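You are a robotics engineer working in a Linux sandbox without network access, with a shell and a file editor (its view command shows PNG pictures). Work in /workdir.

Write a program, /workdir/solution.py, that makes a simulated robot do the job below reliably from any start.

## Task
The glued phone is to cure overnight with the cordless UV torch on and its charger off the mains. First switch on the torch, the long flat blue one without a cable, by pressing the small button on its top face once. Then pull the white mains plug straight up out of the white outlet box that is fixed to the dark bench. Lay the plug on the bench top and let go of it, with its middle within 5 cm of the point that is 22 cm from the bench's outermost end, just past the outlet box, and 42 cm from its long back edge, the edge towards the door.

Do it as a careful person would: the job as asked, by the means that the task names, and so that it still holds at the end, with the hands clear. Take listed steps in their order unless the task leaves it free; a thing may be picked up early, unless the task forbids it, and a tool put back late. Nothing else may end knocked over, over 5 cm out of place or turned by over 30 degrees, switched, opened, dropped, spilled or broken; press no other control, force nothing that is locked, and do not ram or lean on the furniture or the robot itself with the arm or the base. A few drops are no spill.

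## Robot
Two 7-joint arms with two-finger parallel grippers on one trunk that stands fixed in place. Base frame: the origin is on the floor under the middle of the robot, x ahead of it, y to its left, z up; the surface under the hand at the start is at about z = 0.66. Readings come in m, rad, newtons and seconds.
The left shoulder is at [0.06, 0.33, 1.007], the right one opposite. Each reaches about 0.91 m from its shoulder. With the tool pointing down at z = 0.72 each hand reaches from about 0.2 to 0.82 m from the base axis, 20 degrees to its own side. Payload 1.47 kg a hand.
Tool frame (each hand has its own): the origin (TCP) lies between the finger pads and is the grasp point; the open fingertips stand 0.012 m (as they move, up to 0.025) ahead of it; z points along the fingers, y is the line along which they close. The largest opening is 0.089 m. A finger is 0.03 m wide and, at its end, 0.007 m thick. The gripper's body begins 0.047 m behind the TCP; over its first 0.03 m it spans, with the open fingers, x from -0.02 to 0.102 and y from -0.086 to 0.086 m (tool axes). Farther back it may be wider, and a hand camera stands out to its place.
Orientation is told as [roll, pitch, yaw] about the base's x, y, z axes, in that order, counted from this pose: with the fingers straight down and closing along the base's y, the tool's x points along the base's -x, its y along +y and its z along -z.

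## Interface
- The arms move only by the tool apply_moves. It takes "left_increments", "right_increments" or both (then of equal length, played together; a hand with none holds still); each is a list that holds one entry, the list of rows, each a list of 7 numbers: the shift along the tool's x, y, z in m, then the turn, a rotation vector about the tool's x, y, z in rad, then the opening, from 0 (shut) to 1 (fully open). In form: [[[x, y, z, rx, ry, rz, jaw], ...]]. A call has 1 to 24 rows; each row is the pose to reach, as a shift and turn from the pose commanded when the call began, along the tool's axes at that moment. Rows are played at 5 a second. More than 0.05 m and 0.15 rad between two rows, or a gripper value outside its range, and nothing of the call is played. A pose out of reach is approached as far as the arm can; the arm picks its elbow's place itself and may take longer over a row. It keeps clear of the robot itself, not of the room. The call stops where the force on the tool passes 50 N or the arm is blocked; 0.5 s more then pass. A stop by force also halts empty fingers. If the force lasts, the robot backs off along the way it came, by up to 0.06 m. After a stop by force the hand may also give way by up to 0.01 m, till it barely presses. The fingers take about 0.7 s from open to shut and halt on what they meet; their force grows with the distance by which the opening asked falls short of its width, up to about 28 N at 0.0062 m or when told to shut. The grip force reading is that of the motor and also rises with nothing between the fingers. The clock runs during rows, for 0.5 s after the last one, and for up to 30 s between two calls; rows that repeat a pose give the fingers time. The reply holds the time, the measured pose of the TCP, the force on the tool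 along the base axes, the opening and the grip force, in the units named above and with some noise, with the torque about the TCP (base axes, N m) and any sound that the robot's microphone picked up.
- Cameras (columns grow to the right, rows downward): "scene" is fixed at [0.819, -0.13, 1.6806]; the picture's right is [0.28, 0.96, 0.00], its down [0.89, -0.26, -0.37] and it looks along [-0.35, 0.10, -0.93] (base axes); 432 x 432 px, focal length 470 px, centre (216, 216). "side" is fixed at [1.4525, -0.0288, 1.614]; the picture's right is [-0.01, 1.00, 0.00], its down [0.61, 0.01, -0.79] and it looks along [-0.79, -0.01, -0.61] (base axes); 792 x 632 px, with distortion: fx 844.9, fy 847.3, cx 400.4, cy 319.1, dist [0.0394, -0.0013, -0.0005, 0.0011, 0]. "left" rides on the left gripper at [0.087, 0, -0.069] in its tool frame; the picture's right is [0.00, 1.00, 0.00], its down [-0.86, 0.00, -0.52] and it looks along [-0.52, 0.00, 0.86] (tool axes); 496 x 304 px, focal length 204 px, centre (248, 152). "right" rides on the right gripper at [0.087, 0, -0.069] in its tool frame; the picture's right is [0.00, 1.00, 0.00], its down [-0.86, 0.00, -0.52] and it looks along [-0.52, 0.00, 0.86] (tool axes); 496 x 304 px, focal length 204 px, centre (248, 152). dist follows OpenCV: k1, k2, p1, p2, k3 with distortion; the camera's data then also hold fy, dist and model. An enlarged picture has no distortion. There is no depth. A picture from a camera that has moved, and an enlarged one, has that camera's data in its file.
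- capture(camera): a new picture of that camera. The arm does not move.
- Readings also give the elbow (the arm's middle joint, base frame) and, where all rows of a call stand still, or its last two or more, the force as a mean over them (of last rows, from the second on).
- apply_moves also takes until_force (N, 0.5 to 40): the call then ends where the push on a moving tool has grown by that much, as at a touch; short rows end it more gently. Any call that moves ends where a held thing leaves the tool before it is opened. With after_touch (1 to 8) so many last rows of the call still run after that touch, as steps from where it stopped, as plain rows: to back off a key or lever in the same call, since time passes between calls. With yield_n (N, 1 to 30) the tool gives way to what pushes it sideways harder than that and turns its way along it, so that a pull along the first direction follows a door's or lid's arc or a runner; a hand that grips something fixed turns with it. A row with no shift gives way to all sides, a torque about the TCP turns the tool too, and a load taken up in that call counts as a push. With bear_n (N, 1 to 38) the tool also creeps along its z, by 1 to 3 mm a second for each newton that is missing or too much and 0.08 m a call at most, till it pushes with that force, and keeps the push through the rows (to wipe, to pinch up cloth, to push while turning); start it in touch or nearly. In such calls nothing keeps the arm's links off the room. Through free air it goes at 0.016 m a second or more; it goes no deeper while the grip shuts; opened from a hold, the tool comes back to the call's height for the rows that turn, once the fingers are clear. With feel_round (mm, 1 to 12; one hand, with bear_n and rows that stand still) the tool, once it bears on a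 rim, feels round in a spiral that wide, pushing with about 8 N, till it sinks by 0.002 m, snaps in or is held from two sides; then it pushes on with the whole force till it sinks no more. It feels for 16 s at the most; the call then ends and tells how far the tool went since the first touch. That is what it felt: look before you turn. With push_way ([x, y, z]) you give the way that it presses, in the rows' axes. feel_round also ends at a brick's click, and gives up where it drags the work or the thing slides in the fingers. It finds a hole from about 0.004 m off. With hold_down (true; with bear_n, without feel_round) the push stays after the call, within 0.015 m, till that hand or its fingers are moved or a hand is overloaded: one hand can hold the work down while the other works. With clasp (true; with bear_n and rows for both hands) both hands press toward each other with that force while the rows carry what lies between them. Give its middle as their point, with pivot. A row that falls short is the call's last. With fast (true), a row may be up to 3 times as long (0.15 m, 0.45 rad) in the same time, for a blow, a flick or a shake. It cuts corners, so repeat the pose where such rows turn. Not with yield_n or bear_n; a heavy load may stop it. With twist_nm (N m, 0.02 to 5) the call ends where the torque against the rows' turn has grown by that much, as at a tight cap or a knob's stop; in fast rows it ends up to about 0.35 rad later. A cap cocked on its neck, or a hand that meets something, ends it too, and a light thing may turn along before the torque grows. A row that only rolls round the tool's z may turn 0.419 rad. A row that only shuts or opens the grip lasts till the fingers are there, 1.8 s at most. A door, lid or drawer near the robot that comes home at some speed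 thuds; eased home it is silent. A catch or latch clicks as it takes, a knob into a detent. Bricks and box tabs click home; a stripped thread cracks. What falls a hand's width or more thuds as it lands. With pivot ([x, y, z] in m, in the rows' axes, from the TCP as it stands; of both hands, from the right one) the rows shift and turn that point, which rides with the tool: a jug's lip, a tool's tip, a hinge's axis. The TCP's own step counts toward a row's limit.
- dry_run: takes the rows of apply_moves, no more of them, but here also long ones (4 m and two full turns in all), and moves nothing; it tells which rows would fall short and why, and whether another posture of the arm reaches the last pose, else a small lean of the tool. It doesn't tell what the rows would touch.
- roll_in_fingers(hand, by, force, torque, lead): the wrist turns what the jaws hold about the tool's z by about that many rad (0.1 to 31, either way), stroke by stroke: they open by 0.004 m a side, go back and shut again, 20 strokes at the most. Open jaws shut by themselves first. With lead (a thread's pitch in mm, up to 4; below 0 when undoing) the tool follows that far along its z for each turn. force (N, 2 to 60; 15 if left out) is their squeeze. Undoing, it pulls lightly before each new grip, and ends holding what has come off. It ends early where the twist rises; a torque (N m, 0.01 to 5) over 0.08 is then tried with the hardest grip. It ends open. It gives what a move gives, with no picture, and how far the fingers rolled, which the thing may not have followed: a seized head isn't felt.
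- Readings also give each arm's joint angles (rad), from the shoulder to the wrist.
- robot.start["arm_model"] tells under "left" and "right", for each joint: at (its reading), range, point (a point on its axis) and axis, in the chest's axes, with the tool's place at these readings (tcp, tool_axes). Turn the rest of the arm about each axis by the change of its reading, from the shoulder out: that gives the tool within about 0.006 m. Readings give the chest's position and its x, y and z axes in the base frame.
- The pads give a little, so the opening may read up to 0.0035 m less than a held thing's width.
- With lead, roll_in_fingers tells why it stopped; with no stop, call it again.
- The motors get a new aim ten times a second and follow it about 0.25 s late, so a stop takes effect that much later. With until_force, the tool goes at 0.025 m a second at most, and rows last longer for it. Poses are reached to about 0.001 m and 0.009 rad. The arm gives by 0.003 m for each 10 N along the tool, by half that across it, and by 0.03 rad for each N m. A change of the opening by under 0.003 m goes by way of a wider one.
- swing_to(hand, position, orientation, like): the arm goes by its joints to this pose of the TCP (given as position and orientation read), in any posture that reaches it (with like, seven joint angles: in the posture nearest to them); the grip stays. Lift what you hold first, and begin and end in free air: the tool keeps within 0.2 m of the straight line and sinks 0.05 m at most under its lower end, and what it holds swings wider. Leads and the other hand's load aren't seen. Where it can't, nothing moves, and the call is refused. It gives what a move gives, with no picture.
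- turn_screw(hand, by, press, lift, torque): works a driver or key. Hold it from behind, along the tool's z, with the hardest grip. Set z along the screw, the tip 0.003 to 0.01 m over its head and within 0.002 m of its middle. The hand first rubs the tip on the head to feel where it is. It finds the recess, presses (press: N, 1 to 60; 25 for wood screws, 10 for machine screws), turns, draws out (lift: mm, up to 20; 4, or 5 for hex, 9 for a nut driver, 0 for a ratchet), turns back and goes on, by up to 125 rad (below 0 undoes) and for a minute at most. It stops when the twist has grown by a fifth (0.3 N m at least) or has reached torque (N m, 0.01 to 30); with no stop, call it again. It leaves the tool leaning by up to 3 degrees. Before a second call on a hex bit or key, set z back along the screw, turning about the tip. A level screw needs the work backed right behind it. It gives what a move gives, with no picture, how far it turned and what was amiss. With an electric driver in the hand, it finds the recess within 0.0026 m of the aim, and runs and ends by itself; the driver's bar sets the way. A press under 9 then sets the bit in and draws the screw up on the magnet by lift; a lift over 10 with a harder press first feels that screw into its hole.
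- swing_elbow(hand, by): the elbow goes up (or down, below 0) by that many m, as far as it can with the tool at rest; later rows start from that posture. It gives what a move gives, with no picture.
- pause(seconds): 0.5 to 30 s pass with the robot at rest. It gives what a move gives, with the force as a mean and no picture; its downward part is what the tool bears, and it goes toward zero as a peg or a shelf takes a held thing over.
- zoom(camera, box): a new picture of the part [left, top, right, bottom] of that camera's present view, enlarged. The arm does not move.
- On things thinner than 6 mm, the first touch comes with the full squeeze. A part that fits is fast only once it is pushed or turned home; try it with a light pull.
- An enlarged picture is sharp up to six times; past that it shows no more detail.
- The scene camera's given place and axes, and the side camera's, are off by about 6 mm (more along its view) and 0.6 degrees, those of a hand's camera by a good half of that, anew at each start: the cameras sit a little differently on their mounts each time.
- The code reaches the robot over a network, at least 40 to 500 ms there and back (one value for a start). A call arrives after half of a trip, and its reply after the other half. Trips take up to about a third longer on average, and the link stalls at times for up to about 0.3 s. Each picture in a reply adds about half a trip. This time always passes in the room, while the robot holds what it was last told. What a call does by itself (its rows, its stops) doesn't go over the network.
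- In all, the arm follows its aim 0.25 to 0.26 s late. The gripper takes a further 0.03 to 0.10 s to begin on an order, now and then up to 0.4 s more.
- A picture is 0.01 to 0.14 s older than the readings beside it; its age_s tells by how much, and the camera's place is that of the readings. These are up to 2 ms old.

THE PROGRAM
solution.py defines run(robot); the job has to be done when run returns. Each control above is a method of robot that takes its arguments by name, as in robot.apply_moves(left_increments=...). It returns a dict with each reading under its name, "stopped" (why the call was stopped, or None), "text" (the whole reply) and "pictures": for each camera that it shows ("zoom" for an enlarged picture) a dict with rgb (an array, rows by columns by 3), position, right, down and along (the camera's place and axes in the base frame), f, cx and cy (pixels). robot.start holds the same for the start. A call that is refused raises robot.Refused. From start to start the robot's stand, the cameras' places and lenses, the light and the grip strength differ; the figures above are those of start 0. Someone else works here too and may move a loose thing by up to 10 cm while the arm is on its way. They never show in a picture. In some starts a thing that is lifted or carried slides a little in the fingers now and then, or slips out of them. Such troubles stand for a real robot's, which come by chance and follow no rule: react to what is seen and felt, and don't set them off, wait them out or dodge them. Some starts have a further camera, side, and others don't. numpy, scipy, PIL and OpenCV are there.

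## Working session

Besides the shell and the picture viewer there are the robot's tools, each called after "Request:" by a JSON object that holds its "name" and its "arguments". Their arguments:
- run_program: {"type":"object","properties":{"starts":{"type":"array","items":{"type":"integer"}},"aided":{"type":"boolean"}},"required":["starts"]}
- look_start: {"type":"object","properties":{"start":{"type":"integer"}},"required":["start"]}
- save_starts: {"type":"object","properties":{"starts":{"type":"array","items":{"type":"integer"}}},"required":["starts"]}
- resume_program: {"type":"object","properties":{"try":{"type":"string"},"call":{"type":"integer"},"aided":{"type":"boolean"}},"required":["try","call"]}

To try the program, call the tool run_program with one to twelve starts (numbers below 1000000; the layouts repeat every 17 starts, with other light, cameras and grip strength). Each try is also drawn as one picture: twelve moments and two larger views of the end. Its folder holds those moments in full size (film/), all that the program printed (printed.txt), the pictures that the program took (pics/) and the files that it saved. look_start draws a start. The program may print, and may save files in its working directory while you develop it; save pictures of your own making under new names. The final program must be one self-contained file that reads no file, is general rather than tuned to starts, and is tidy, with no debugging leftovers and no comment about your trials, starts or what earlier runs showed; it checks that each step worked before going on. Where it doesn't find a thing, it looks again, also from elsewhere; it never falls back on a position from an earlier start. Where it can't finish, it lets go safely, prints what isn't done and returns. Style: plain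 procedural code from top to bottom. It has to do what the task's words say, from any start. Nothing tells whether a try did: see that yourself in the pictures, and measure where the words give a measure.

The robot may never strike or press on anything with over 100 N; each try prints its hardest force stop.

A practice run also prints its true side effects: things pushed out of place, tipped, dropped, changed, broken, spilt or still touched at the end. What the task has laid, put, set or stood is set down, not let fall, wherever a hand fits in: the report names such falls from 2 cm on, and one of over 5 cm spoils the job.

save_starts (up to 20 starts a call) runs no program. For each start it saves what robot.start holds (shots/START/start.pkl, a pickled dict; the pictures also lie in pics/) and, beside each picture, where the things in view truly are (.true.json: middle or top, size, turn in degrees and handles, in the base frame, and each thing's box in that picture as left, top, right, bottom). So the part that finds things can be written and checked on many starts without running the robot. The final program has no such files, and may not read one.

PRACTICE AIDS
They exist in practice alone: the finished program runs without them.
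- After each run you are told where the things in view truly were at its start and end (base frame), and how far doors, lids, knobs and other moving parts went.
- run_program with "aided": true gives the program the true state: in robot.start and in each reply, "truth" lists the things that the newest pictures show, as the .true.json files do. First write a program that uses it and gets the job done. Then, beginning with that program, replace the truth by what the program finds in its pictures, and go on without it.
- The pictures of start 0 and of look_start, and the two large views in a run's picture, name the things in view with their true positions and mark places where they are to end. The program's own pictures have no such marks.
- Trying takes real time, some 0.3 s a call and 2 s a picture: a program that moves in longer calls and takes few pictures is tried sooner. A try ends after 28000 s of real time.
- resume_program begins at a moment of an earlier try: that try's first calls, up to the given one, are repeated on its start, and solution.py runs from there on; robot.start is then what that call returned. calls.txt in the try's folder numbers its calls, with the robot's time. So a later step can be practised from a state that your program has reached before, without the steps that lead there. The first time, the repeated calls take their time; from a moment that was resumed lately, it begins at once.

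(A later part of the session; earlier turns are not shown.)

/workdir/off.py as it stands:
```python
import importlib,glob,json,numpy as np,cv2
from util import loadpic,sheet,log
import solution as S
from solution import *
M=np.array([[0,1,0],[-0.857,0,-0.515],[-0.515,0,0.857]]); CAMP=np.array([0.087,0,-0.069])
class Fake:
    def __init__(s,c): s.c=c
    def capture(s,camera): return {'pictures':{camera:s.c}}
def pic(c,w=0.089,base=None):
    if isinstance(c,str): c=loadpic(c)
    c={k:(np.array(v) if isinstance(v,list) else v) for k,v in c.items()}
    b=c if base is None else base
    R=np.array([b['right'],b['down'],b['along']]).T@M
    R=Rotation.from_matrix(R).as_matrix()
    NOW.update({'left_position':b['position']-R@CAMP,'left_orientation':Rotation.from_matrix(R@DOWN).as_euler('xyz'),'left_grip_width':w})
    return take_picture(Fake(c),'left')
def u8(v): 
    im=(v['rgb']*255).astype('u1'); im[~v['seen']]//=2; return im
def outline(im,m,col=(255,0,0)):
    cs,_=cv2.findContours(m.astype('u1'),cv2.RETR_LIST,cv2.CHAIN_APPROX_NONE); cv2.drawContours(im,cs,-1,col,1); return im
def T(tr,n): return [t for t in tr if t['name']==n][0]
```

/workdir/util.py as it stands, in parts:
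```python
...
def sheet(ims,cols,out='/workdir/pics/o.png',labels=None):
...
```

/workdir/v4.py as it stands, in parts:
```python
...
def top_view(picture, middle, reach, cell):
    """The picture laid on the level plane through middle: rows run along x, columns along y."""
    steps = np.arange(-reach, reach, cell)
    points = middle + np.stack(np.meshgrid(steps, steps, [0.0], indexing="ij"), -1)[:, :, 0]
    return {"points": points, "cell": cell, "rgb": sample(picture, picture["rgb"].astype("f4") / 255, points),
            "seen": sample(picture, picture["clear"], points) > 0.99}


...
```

Request:
{"name": "run_program", "arguments": {"starts": [105,201,202,207,208,203], "aided": true}}

```text
start 105: the program ran to its end; ended at 386 s after 162 calls; force stops 0; side effects: none; picture: runs/023_start105/film.png
truly, at the start (base frame, m): uv torch button middle [0.52, 0.173, 0.786], slid to -0.0 (shut 0.0, open 0.002); charger plug middle [0.755, -0.2, 0.802], turned -90.0 degrees; steel spudger middle [0.498, 0.091, 0.804], turned 121.0 degrees; glue tube middle [0.392, 0.088, 0.775], turned -93.0 degrees; glue cap middle [0.334, 0.091, 0.767], turned -93.0 degrees; black usb cable middle [0.407, -0.06, 0.73]; round opening pick middle [0.445, 0.2, 0.77], turned -90.0 degrees; black usb-c plug middle [0.411, 0.112, 0.763], turned -86.0 degrees; flex strip middle [0.417, -0.002, 0.76], turned -90.0 degrees; red backing film middle [0.465, 0.21, 0.77], turned -90.0 degrees; dirty usb cable middle [0.454, 0.233, 0.771]; gold usb plug middle [0.476, 0.083, 0.78], turned -85.0 degrees; blue bit holder middle [0.446, 0.111, 0.763], turned -71.0 degrees; gold usb-c plug middle [0.388, 0.053, 0.763], turned -96.0 degrees; soldering iron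 middle [0.367, 0.313, 0.776], turned -23.0 degrees; black usb plug middle [0.496, -0.259, 0.667], turned -160.0 degrees
truly, at the end (base frame, m): uv torch button middle [0.52, 0.173, 0.786], slid to -0.0 (shut 0.0, open 0.002); charger plug middle [0.677, -0.102, 0.781], turned -27.0 degrees; charger cord middle [0.606, -0.06, 0.775]; white usb-a plug middle [0.699, 0.038, 0.764], turned -117.0 degrees; dead board middle [0.78, -0.07, 0.761], turned -84.0 degrees; cleaning rag middle [0.648, 0.074, 0.764]; donor board middle [0.78, 0.0, 0.761], turned -87.0 degrees; wire offcut middle [0.593, 0.076, 0.762], turned -90.0 degrees; usb charger middle [0.531, 0.068, 0.781], turned -85.0 degrees; white usb plug middle [0.48, 0.042, 0.78], turned -85.0 degrees; steel spudger middle [0.498, 0.091, 0.804], turned 121.0 degrees; cream usb plug middle [0.478, 0.061, 0.78], turned -85.0 degrees; wire offcut middle [0.611, 0.112, 0.762], turned -90.0 degrees; wire offcut middle [0.644, 0.125, 0.764], turned -153.0 degrees; gold usb plug middle [0.476, 0.083, 0.78], turned -85.0 degrees; flex strip middle [0.417, -0.002, 0.76], turned -90.0 degrees
truly, parts that move: uv torch button slides from 0 (shut) to 2 (open) mm: -0 at the start, -0 to -0 on the way, -0 at the end; tweezer leaf turns from 0 (shut) to 10 (open) degrees: -0 at the start, -0 to -0 on the way, -0 at the end
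0365 ['right hand out of reach, approached as far as the arm can: row 3 (row 3: joint 1 at its end (1 is at the shoulder); short by 0.005 m and 0.0 rad)']
! 148.1 [0.7355, -0.0977, 0.8217] 0.0358 ['right hand out of reach, approached as far as the arm can: row 1 (row 1: joint 1 at its end (1 is at the shoulder); short by 0.004 m and 0.0 rad)']
! 152.6 [0.7339, -0.0961, 0.8297] 0.0358 ['right hand out of reach, approached as far as the arm can: row 1 (row 1: joint 1 at its end (1 is at the shoulder); short by 0.004 m and 0.0 rad)']
! 156.9 [0.7333, -0.0946, 0.8365] 0.0358 ['right hand out of reach, approached as far as the arm can: row 1 (row 1: joint 1 at its end (1 is at the shoulder); short by 0.003 m and 0.0 rad)']
down True 0.0358 0.7856
tint 0.012 193 ([0.724, -0.11, 0.8], 243, [-4.0, 2.0])
tint 0.006 242 ([0.726, -0.109, 0.8], 239, [2.0, 3.0])
  T ([0.726, -0.11, 0.781], -31.0, 7)
down True 0.0356 0.7874
tint 0.011 179 ([0.708, -0.118, 0.8], 243, [-1.0, 9.0])
tint 0.005 234 ([0.708, -0.119, 0.8], 242, [6.0, 11.0])
  T ([0.707, -0.12, 0.781], -37.0, 8)
! 284.6 [0.7239, -0.0896, 0.8126] 0.0362 ['right hand out of reach, approached as far as the arm can: row 6 (row 6: joint 1 at its end (1 is at the shoulder); short by 0.006 m and 0.017 rad)']
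! 289.1 [0.7242, -0.0898, 0.8205] 0.0362 ['right hand out of reach, approached as far as the arm can: row 1 (row 1: joint 1 at its end (1 is at the shoulder); short by 0.005 m and 0.017 rad)']
! 293.5 [0.7243, -0.0884, 0.8278] 0.0362 ['right hand out of reach, approached as far as the arm can: row 1 (row 1: joint 1 at its end (1 is at the shoulder); short by 0.005 m and 0.017 rad)']
! 297.9 [0.7242, -0.0881, 0.8361] 0.0362 ['right hand out of reach, approached as far as the arm can: row 1 (row 1: joint 1 at its end (1 is at the shoulder); short by 0.005 m and 0.017 rad)']
down True 0.0362 0.7876
tint 0.011 170 ([0.717, -0.104, 0.8], 243, [0.0, 0.0])
tint 0.006 183 ([0.718, -0.104, 0.8], 243, [0.0, 0.0])
  T ([0.718, -0.105, 0.781], -27.0, 5)
down True 0.0355 0.7919
tint 0.011 188 solution.py:304: RuntimeWarning: Mean of empty slice.
  key=lambda side: white[strips(view, middle, side, (0.022, 0.03), (0, 0.004))].mean())
  ret = ret.dtype.type(ret / rcount)
([0.677, -0.101, 0.8], 243, [-4.0, 2.0])
  T ([0.677, -0.102, 0.781], -27.0, 5)

start 201: the program ran to its end; ended at 278 s after 120 calls; force stops 0; side effects: none; picture: runs/023_start201/film.png
truly, at the start (base frame, m): uv torch button middle [0.47, 0.123, 0.786], slid to -0.0 (shut 0.0, open 0.002); charger plug middle [0.705, -0.25, 0.802], turned -90.0 degrees; steel spudger middle [0.448, 0.041, 0.804], turned 121.0 degrees; red backing film middle [0.415, 0.16, 0.77], turned -90.0 degrees; dirty usb cable middle [0.404, 0.183, 0.771]; brown usb-c plug middle [0.445, 0.132, 0.769], turned -76.0 degrees; uv curing torch middle [0.485, 0.11, 0.776], turned -79.0 degrees; round opening pick middle [0.395, 0.15, 0.77], turned -90.0 degrees; rubber band middle [0.554, 0.139, 0.791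], turned -101.0 degrees; smartphone middle [0.556, 0.155, 0.791], turned -99.0 degrees; flux tin middle [0.503, 0.254, 0.786], turned -90.0 degrees; contact eraser middle [0.516, 0.223, 0.773], turned -90.0 degrees; gold usb plug middle [0.426, 0.033, 0.78], turned -85.0 degrees; green screwdriver middle [0.447, 0.056, 0.765], turned -83.0 degrees; cleaning toothbrush middle [0.535, 0.246, 0.777], turned -73.0 degrees; blue bit holder middle [0.396, 0.061, 0.763], turned -71.0 degrees
truly, at the end (base frame, m): uv torch button middle [0.47, 0.123, 0.786], slid to -0.0 (shut 0.0, open 0.002); charger plug middle [0.632, -0.166, 0.781], turned -31.0 degrees; charger cord middle [0.559, -0.113, 0.774]; white usb-a plug middle [0.649, -0.012, 0.764], turned -117.0 degrees; dead board middle [0.731, -0.12, 0.761], turned -84.0 degrees; donor board middle [0.73, -0.05, 0.761], turned -87.0 degrees; cleaning rag middle [0.598, 0.024, 0.764]; wire offcut middle [0.543, 0.026, 0.762], turned -90.0 degrees; usb charger middle [0.481, 0.018, 0.781], turned -85.0 degrees; white usb plug middle [0.43, -0.008, 0.78], turned -85.0 degrees; wire offcut middle [0.561, 0.062, 0.762], turned -90.0 degrees; steel spudger middle [0.448, 0.041, 0.804], turned 121.0 degrees; wire offcut middle [0.594, 0.075, 0.764], turned -153.0 degrees; cream usb plug middle [0.428, 0.011, 0.78], turned -85.0 degrees; pull tab middle [0.553, 0.091, 0.767], turned -90.0 degrees; gold usb plug middle [0.426, 0.033, 0.78], turned -85.0 degrees
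truly, parts that move: uv torch button slides from 0 (shut) to 2 (open) mm: -0 at the start, -0 to -0 on the way, -0 at the end; tweezer leaf turns from 0 (shut) to 10 (open) degrees: -0 at the start, -0 to -0 on the way, -0 at the end
targets [[0.636, -0.139, 0.748]]
tint 0.047 192 ([0.706, -0.25, 0.804], 181, [0.0, 0.0])
! 50.3 [0.6904, -0.1514, 0.8578] 0.0002 ['stopped in row 24 (right hand): the held thing left the tool; the commanded pose is now the measured one']
tint 0.013 188 ([0.729, -0.171, 0.791], 230, [4.0, -3.0])
([0.732, -0.173, 0.791], 225, [12.0, 5.0])
  T ([0.728, -0.171, 0.781], -46.0, 11)
down True 0.0356 0.7934
tint 0.011 193 ([0.714, -0.171, 0.791], 231, [-1.0, 6.0])
tint 0.006 195 ([0.713, -0.171, 0.791], 228, [7.0, 15.0])
  T ([0.711, -0.169, 0.781], -41.0, 7)
down True 0.0359 0.7882
tint 0.013 206 ([0.72, -0.173, 0.791], 231, [6.0, -0.0])
tint 0.006 182 ([0.721, -0.175, 0.791], 227, [7.0, 15.0])
  T ([0.717, -0.173, 0.781], -43.0, 13)
down True 0.0357 0.79
tint 0.008 188 ([0.707, -0.157, 0.791], 241, [2.0, 3.0])
tint 0.006 212 ([0.707, -0.158, 0.791], 239, [8.0, 14.0])
  T ([0.705, -0.157, 0.781], -32.0, 8)
down True 0.0365 0.7996
tint 0.004 215 ([0.634, -0.167, 0.791], 240, [-0.0, 9.0])
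  T ([0.632, -0.166, 0.781], -31.0, 4)

start 202: the program ran to its end; ended at 322 s after 130 calls; force stops 0; side effects: none; picture: runs/023_start202/film.png
truly, at the start (base frame, m): uv torch button middle [0.47, 0.173, 0.786], slid to -0.0 (shut 0.0, open 0.002); charger plug middle [0.705, -0.2, 0.802], turned -90.0 degrees; steel spudger middle [0.448, 0.091, 0.804], turned 121.0 degrees; gold usb plug middle [0.426, 0.083, 0.78], turned -85.0 degrees; cream usb plug middle [0.428, 0.061, 0.78], turned -85.0 degrees; white usb plug middle [0.43, 0.042, 0.78], turned -85.0 degrees; glue tube middle [0.342, 0.088, 0.775], turned -93.0 degrees; blue bit holder middle [0.396, 0.111, 0.763], turned -71.0 degrees; usb charger middle [0.481, 0.068, 0.781], turned -85.0 degrees; black usb-c plug middle [0.361, 0.112, 0.763], turned -86.0 degrees; green screwdriver middle [0.447, 0.106, 0.765], turned -83.0 degrees; cable tag middle [0.345, 0.105, 0.762], turned -90.0 degrees; gold usb-c plug middle [0.338, 0.053, 0.763], turned -96.0 degrees; foil scrap middle [0.417, 0.07, 0.761], turned -90.0 degrees; uv curing torch middle [0.485, 0.16, 0.776], turned -79.0 degrees; charger cord middle [0.596, -0.067, 0.78]
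truly, at the end (base frame, m): uv torch button middle [0.47, 0.173, 0.786], slid to -0.0 (shut 0.0, open 0.002); charger plug middle [0.625, -0.087, 0.78], turned -36.0 degrees; charger cord middle [0.548, -0.051, 0.78]; white usb-a plug middle [0.649, 0.038, 0.764], turned -117.0 degrees; dead board middle [0.729, -0.07, 0.761], turned -84.0 degrees; cleaning rag middle [0.598, 0.074, 0.764]; wire offcut middle [0.543, 0.076, 0.762], turned -90.0 degrees; donor board middle [0.73, 0.0, 0.761], turned -87.0 degrees; usb charger middle [0.481, 0.068, 0.781], turned -85.0 degrees; white usb plug middle [0.43, 0.042, 0.78], turned -85.0 degrees; steel spudger middle [0.448, 0.091, 0.804], turned 121.0 degrees; wire offcut middle [0.561, 0.112, 0.762], turned -90.0 degrees; cream usb plug middle [0.428, 0.061, 0.78], turned -85.0 degrees; wire offcut middle [0.594, 0.125, 0.764], turned -153.0 degrees; gold usb plug middle [0.426, 0.083, 0.78], turned -85.0 degrees; pull tab middle [0.553, 0.141, 0.767], turned -90.0 degrees
truly, parts that move: uv torch button slides from 0 (shut) to 2 (open) mm: -0 at the start, -0 to -0 on the way, -0 at the end
targets [[0.624, -0.086, 0.753]]
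tint 0.047 220 ([0.709, -0.202, 0.815], 180, [0.0, 0.0])
down True 0.0361 0.8044
tint 0.013 248 solution.py:304: RuntimeWarning: Mean of empty slice.
  key=lambda side: white[strips(view, middle, side, (0.022, 0.03), (0, 0.004))].mean())
  ret = ret.dtype.type(ret / rcount)
([0.682, -0.05, 0.796], 266, [5.0, 4.0])
([0.683, -0.049, 0.796], 270, [-5.0, 4.0])
  T ([0.678, -0.047, 0.781], -4.0, 7)
down True 0.0359 0.787
tint 0.012 240 ([0.704, -0.118, 0.796], 318, [0.0, 6.0])
tint 0.005 255 ([0.704, -0.117, 0.796], 225, [8.0, 15.0])
  T ([0.698, -0.116, 0.781], -44.0, 8)
down True 0.0357 0.7886
tint 0.012 247 ([0.68, -0.096, 0.796], 243, [0.0, 0.0])
tint 0.007 240 ([0.68, -0.096, 0.796], 243, [0.0, 0.0])
  T ([0.675, -0.095, 0.781], -27.0, 10)
down True 0.0358 0.7853
tint 0.01 243 ([0.611, -0.051, 0.796], 255, [0.0, 0.0])
([0.611, -0.05, 0.796], 256, [0.0, 0.0])
  T ([0.606, -0.05, 0.781], -15.0, 16)
down True 0.0355 0.7853
tint 0.012 237 ([0.631, -0.086, 0.796], 234, [0.0, 0.0])
  T ([0.625, -0.087, 0.78], -36.0, 21)

start 207: the program ran to its end; ended at 382 s after 142 calls; force stops 0; side effects: none; picture: runs/023_start207/film.png
truly, at the start (base frame, m): uv torch button middle [0.52, 0.173, 0.786], slid to -0.0 (shut 0.0, open 0.002); charger plug middle [0.755, -0.2, 0.802], turned -90.0 degrees; steel spudger middle [0.498, 0.091, 0.804], turned 121.0 degrees; glue tube middle [0.392, 0.088, 0.775], turned -93.0 degrees; glue cap middle [0.334, 0.091, 0.767], turned -93.0 degrees; cable tag middle [0.395, 0.105, 0.762], turned -90.0 degrees; black usb-c plug middle [0.411, 0.112, 0.763], turned -86.0 degrees; gold usb plug middle [0.476, 0.083, 0.78], turned -85.0 degrees; round opening pick middle [0.445, 0.2, 0.77], turned -90.0 degrees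; blue bit holder middle [0.446, 0.111, 0.763], turned -71.0 degrees; gold usb-c plug middle [0.388, 0.053, 0.763], turned -96.0 degrees; cream usb plug middle [0.478, 0.061, 0.78], turned -85.0 degrees; red backing film middle [0.465, 0.21, 0.77], turned -90.0 degrees; white usb plug middle [0.48, 0.042, 0.78], turned -85.0 degrees; green screwdriver middle [0.497, 0.106, 0.765], turned -83.0 degrees; dirty usb cable middle [0.454, 0.233, 0.771]
truly, at the end (base frame, m): uv torch button middle [0.52, 0.173, 0.786], slid to -0.0 (shut 0.0, open 0.002); charger plug middle [0.673, -0.09, 0.781], turned -44.0 degrees; charger cord middle [0.593, -0.053, 0.775]; white usb-a plug middle [0.699, 0.038, 0.764], turned -117.0 degrees; dead board middle [0.779, -0.071, 0.761], turned -84.0 degrees; cleaning rag middle [0.648, 0.074, 0.764]; wire offcut middle [0.593, 0.076, 0.762], turned -90.0 degrees; donor board middle [0.78, -0.001, 0.761], turned -87.0 degrees; usb charger middle [0.531, 0.068, 0.781], turned -85.0 degrees; white usb plug middle [0.48, 0.042, 0.78], turned -85.0 degrees; steel spudger middle [0.498, 0.091, 0.804], turned 121.0 degrees; cream usb plug middle [0.478, 0.061, 0.78], turned -85.0 degrees; wire offcut middle [0.611, 0.112, 0.762], turned -90.0 degrees; wire offcut middle [0.644, 0.125, 0.764], turned -153.0 degrees; gold usb plug middle [0.476, 0.083, 0.78], turned -85.0 degrees; pull tab middle [0.603, 0.141, 0.767], turned -90.0 degrees
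truly, parts that move: uv torch button slides from 0 (shut) to 2 (open) mm: -0 at the start, -0 to -0 on the way, -0 at the end; tweezer leaf turns from 0 (shut) to 10 (open) degrees: -0 at the start, -0 to -0 on the way, -0 at the end
proached as far as the arm can: row 16 (row 16: the arm is stretched; short by 0.005 m and 0.035 rad)']
! 71.2 [0.7545, -0.1497, 0.8597] 0.0361 ['right hand out of reach, approached as far as the arm can: row 1 (row 1: the arm is stretched; short by 0.005 m and 0.035 rad)']
! 76.7 [0.753, -0.1464, 0.8684] 0.0361 ['right hand out of reach, approached as far as the arm can: row 2 (row 2: the arm is stretched; short by 0.004 m and 0.035 rad)']
! 81.8 [0.7521, -0.1472, 0.8757] 0.0361 ['right hand out of reach, approached as far as the arm can: row 1 (row 1: the arm is stretched; short by 0.003 m and 0.017 rad)']
down True 0.0361 0.8357
! 103.6 [0.7506, -0.1476, 0.8851] 0.0622 ['right hand out of reach, approached as far as the arm can: row 6 (row 6: the arm is stretched; short by 0.011 m and 0.0 rad)']
tint 0.004 255 solution.py:304: RuntimeWarning: Mean of empty slice.
  key=lambda side: white[strips(view, middle, side, (0.022, 0.03), (0, 0.004))].mean())
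  ret = ret.dtype.type(ret / rcount)
([0.636, -0.23, 0.8], 450, [0.0, 0.0])
tint 0.002 254 ([0.767, -0.137, 0.8], 216, [16.0, 5.0])
tint 0.04 245 ([0.751, -0.151, 0.823], 225, [0.0, 0.0])
  T ([0.753, -0.147, 0.809], -57.0, 13)
down True 0.036 0.7947
tint 0.009 253 ([0.707, -0.051, 0.8], 245, [2.0, 17.0])
tint 0.004 255 ([0.707, -0.05, 0.8], 243, [-12.0, -12.0])
  T ([0.706, -0.049, 0.781], -26.0, 1)
down True 0.0358 0.7855
! 237.3 [0.7143, -0.0249, 0.8243] 0.062 ['right hand out of reach, approached as far as the arm can: row 5 (row 5: the arm is stretched; short by 0.011 m and 0.0 rad)']
tint 0.017 233 ([0.722, -0.016, 0.8], 263, [3.0, -16.0])
([0.722, -0.014, 0.8], 263, [-7.0, -15.0])
  T ([0.72, -0.013, 0.781], -7.0, 0)
down True 0.0358 0.7874
! 307.2 [0.7249, -0.0471, 0.827] 0.0623 ['right hand out of reach, approached as far as the arm can: row 5 (row 5: the arm is stretched; short by 0.01 m and 0.0 rad)']
tint 0.018 244 ([0.736, -0.039, 0.8], 247, [9.0, 9.0])
([0.737, -0.039, 0.8], 247, [0.0, 13.0])
  T ([0.735, -0.038, 0.781], -23.0, 1)
! 325.6 [0.7285, -0.0276, 0.8566] 0.0617 ['right hand out of reach, approached as far as the arm can: row 8 (row 8: the arm is stretched; short by 0.005 m and 0.035 rad)']
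down True 0.0357 0.7883
tint 0.015 246 ([0.675, -0.091, 0.8], 225, [0.0, 0.0])
  T ([0.673, -0.09, 0.781], -44.0, 5)

start 208: the program ran to its end; ended at 316 s after 126 calls; force stops 0; side effects: none; picture: runs/023_start208/film.png
truly, at the start (base frame, m): uv torch button middle [0.47, 0.123, 0.786], slid to -0.0 (shut 0.0, open 0.002); charger plug middle [0.705, -0.25, 0.802], turned -90.0 degrees; steel spudger middle [0.448, 0.041, 0.804], turned 121.0 degrees; uv curing torch middle [0.485, 0.11, 0.776], turned -79.0 degrees; brown usb-c plug middle [0.445, 0.132, 0.769], turned -76.0 degrees; red backing film middle [0.415, 0.16, 0.77], turned -90.0 degrees; rubber band middle [0.554, 0.139, 0.791], turned -101.0 degrees; smartphone middle [0.556, 0.155, 0.791], turned -99.0 degrees; round opening pick middle [0.395, 0.15, 0.77], turned -90.0 degrees; dirty usb cable middle [0.404, 0.183, 0.771]; gold usb plug middle [0.426, 0.033, 0.78], turned -85.0 degrees; flux tin middle [0.503, 0.254, 0.786], turned -90.0 degrees; usb charger middle [0.481, 0.018, 0.781], turned -85.0 degrees; contact eraser middle [0.516, 0.224, 0.773], turned -90.0 degrees; green screwdriver middle [0.447, 0.056, 0.765], turned -83.0 degrees; cream usb plug middle [0.428, 0.011, 0.78], turned -85.0 degrees
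truly, at the end (base frame, m): uv torch button middle [0.47, 0.123, 0.786], slid to -0.0 (shut 0.0, open 0.002); charger plug middle [0.633, -0.148, 0.781], turned -33.0 degrees; charger cord middle [0.556, -0.107, 0.776]; white usb-a plug middle [0.649, -0.012, 0.764], turned -117.0 degrees; dead board middle [0.735, -0.122, 0.761], turned -86.0 degrees; donor board middle [0.73, -0.05, 0.761], turned -87.0 degrees; cleaning rag middle [0.598, 0.024, 0.764]; wire offcut middle [0.543, 0.026, 0.762], turned -90.0 degrees; usb charger middle [0.481, 0.018, 0.781], turned -85.0 degrees; white usb plug middle [0.43, -0.008, 0.78], turned -85.0 degrees; steel spudger middle [0.448, 0.041, 0.804], turned 121.0 degrees; wire offcut middle [0.561, 0.062, 0.762], turned -90.0 degrees; cream usb plug middle [0.428, 0.011, 0.78], turned -85.0 degrees; wire offcut middle [0.594, 0.075, 0.764], turned -153.0 degrees; gold usb plug middle [0.426, 0.033, 0.78], turned -85.0 degrees; pull tab middle [0.553, 0.091, 0.767], turned -90.0 degrees
truly, parts that move: uv torch button slides from 0 (shut) to 2 (open) mm: -0 at the start, -0 to -0 on the way, -0 at the end; tweezer leaf turns from 0 (shut) to 10 (open) degrees: -0 at the start, -0 to -0 on the way, -0 at the end
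targets [[0.631, -0.143, 0.758]]
tint 0.047 183 ([0.704, -0.246, 0.818], 180, [0.0, 0.0])
down True 0.0359 0.8042
tint 0.009 149 solution.py:304: RuntimeWarning: Mean of empty slice.
  key=lambda side: white[strips(view, middle, side, (0.022, 0.03), (0, 0.004))].mean())
  ret = ret.dtype.type(ret / rcount)
([0.62, -0.114, 0.801], 256, [0.0, 0.0])
  T ([0.62, -0.117, 0.781], -14.0, 7)
down True 0.0356 0.7948
tint 0.01 169 ([0.716, -0.135, 0.801], 237, [-4.0, 3.0])
([0.717, -0.134, 0.801], 236, [0.0, 0.0])
  T ([0.716, -0.137, 0.783], -35.0, 8)
down True 0.0364 0.7885
tint 0.01 231 ([0.701, -0.124, 0.801], 243, [3.0, -6.0])
tint 0.007 228 ([0.702, -0.123, 0.801], 245, [1.0, -9.0])
  T ([0.703, -0.127, 0.784], -25.0, 4)
down True 0.0356 0.7881
tint 0.01 171 ([0.73, -0.136, 0.801], 236, [5.0, 16.0])
([0.733, -0.135, 0.801], 235, [0.0, 0.0])
  T ([0.731, -0.138, 0.783], -36.0, 8)
down True 0.0364 0.7857
tint 0.01 155 ([0.633, -0.144, 0.801], 237, [-4.0, 3.0])
  T ([0.633, -0.148, 0.781], -33.0, 9)

start 203: the program ran to its end; ended at 349 s after 127 calls; force stops 0; side effects: none; picture: runs/023_start203/film.png
truly, at the start (base frame, m): uv torch button middle [0.47, 0.173, 0.786], slid to -0.0 (shut 0.0, open 0.002); charger plug middle [0.705, -0.2, 0.802], turned -90.0 degrees; steel spudger middle [0.448, 0.091, 0.804], turned 121.0 degrees; gold usb plug middle [0.426, 0.083, 0.78], turned -85.0 degrees; usb charger middle [0.481, 0.068, 0.781], turned -85.0 degrees; cream usb plug middle [0.428, 0.061, 0.78], turned -85.0 degrees; uv curing torch middle [0.485, 0.16, 0.776], turned -79.0 degrees; white usb plug middle [0.43, 0.042, 0.78], turned -85.0 degrees; green screwdriver middle [0.447, 0.106, 0.765], turned -83.0 degrees; brown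 usb-c plug middle [0.445, 0.182, 0.769], turned -76.0 degrees; rubber band middle [0.554, 0.189, 0.791], turned -101.0 degrees; blue bit holder middle [0.396, 0.111, 0.763], turned -71.0 degrees; smartphone middle [0.556, 0.205, 0.791], turned -99.0 degrees; foil scrap middle [0.417, 0.07, 0.761], turned -90.0 degrees; red backing film middle [0.415, 0.21, 0.77], turned -90.0 degrees; round opening pick middle [0.395, 0.2, 0.77], turned -90.0 degrees
truly, at the end (base frame, m): uv torch button middle [0.47, 0.173, 0.786], slid to -0.0 (shut 0.0, open 0.002); charger plug middle [0.623, -0.108, 0.78], turned -36.0 degrees; charger cord middle [0.55, -0.057, 0.781]; white usb-a plug middle [0.649, 0.038, 0.764], turned -117.0 degrees; dead board middle [0.732, -0.071, 0.761], turned -85.0 degrees; cleaning rag middle [0.598, 0.074, 0.764]; donor board middle [0.73, 0.0, 0.761], turned -87.0 degrees; wire offcut middle [0.543, 0.076, 0.762], turned -90.0 degrees; usb charger middle [0.481, 0.068, 0.781], turned -85.0 degrees; white usb plug middle [0.43, 0.042, 0.78], turned -85.0 degrees; steel spudger middle [0.448, 0.091, 0.804], turned 121.0 degrees; wire offcut middle [0.561, 0.112, 0.762], turned -90.0 degrees; cream usb plug middle [0.428, 0.061, 0.78], turned -85.0 degrees; wire offcut middle [0.594, 0.125, 0.764], turned -153.0 degrees; gold usb plug middle [0.426, 0.083, 0.78], turned -85.0 degrees; pull tab middle [0.553, 0.141, 0.767], turned -90.0 degrees
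truly, parts that move: uv torch button slides from 0 (shut) to 2 (open) mm: -0 at the start, -0 to -0 on the way, -0 at the end
targets [[0.63, -0.088, 0.758]]
tint 0.051 211 ([0.705, -0.198, 0.813], 180, [0.0, 0.0])
down True 0.0358 0.8045
tint 0.008 192 ([0.721, -0.118, 0.801], 230, [4.0, -3.0])
tint 0.009 241 ([0.724, -0.119, 0.801], 225, [8.0, 15.0])
  T ([0.722, -0.12, 0.781], -43.0, 10)
down True 0.0361 0.7876
tint 0.015 246 ([0.7, -0.12, 0.801], 225, [2.0, 9.0])
tint 0.009 248 ([0.702, -0.12, 0.801], 225, [8.0, 15.0])
  T ([0.699, -0.124, 0.78], -44.0, 22)
down True 0.0364 0.788
tint 0.015 252 ([0.705, -0.12, 0.801], 233, [3.0, 13.0])
tint 0.008 251 ([0.706, -0.118, 0.801], 231, [10.0, 12.0])
  T ([0.703, -0.122, 0.78], -41.0, 21)
down True 0.0356 0.7884
tint 0.013 239 ([0.687, -0.055, 0.801], 262, [6.0, 3.0])
tint 0.008 242 solution.py:304: RuntimeWarning: Mean of empty slice.
  key=lambda side: white[strips(view, middle, side, (0.022, 0.03), (0, 0.004))].mean())
  ret = ret.dtype.type(ret / rcount)
([0.688, -0.053, 0.801], 260, [-2.0, 17.0])
  T ([0.687, -0.057, 0.781], -10.0, 16)
down True 0.0365 0.7871
tint 0.009 246 ([0.626, -0.102, 0.801], 236, [-4.0, 3.0])
  T ([0.623, -0.108, 0.78], -36.0, 24)
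```

```bash
cd /workdir; for s in 105 207; do head -2 runs/023_start$s/printed.txt | cut -c1-120; done; cat > t17.py <<'E'
from off import *
import importlib.util
ims=[];lab=[]
for s,ks in ((207,(5,6,7,8)),(202,(7,8,9)),(105,(5,)),(203,(-1,-2,-5)),(201,(-2,))):
    fs=sorted(glob.glob(f'runs/023_start{s}/pics/*right.png'))
    for k in ks:
        p=pic(fs[k]); v=top_view(p,np.append(p['position'][:2],0.803),0.16,0.001); ims.append(cv2.resize(u8(v),(300,300))); lab.append(f'{s} {k}')
sheet(ims,6,labels=lab)
E
cp v4.py solution.py; python t17.py
```

```text
targets [[0.673, -0.09, 0.757]]
tint 0.048 243 ([0.753, -0.199, 0.82], 180, [0.0, 0.0])
targets [[0.674, -0.086, 0.757]]
tint 0.022 255 None
```

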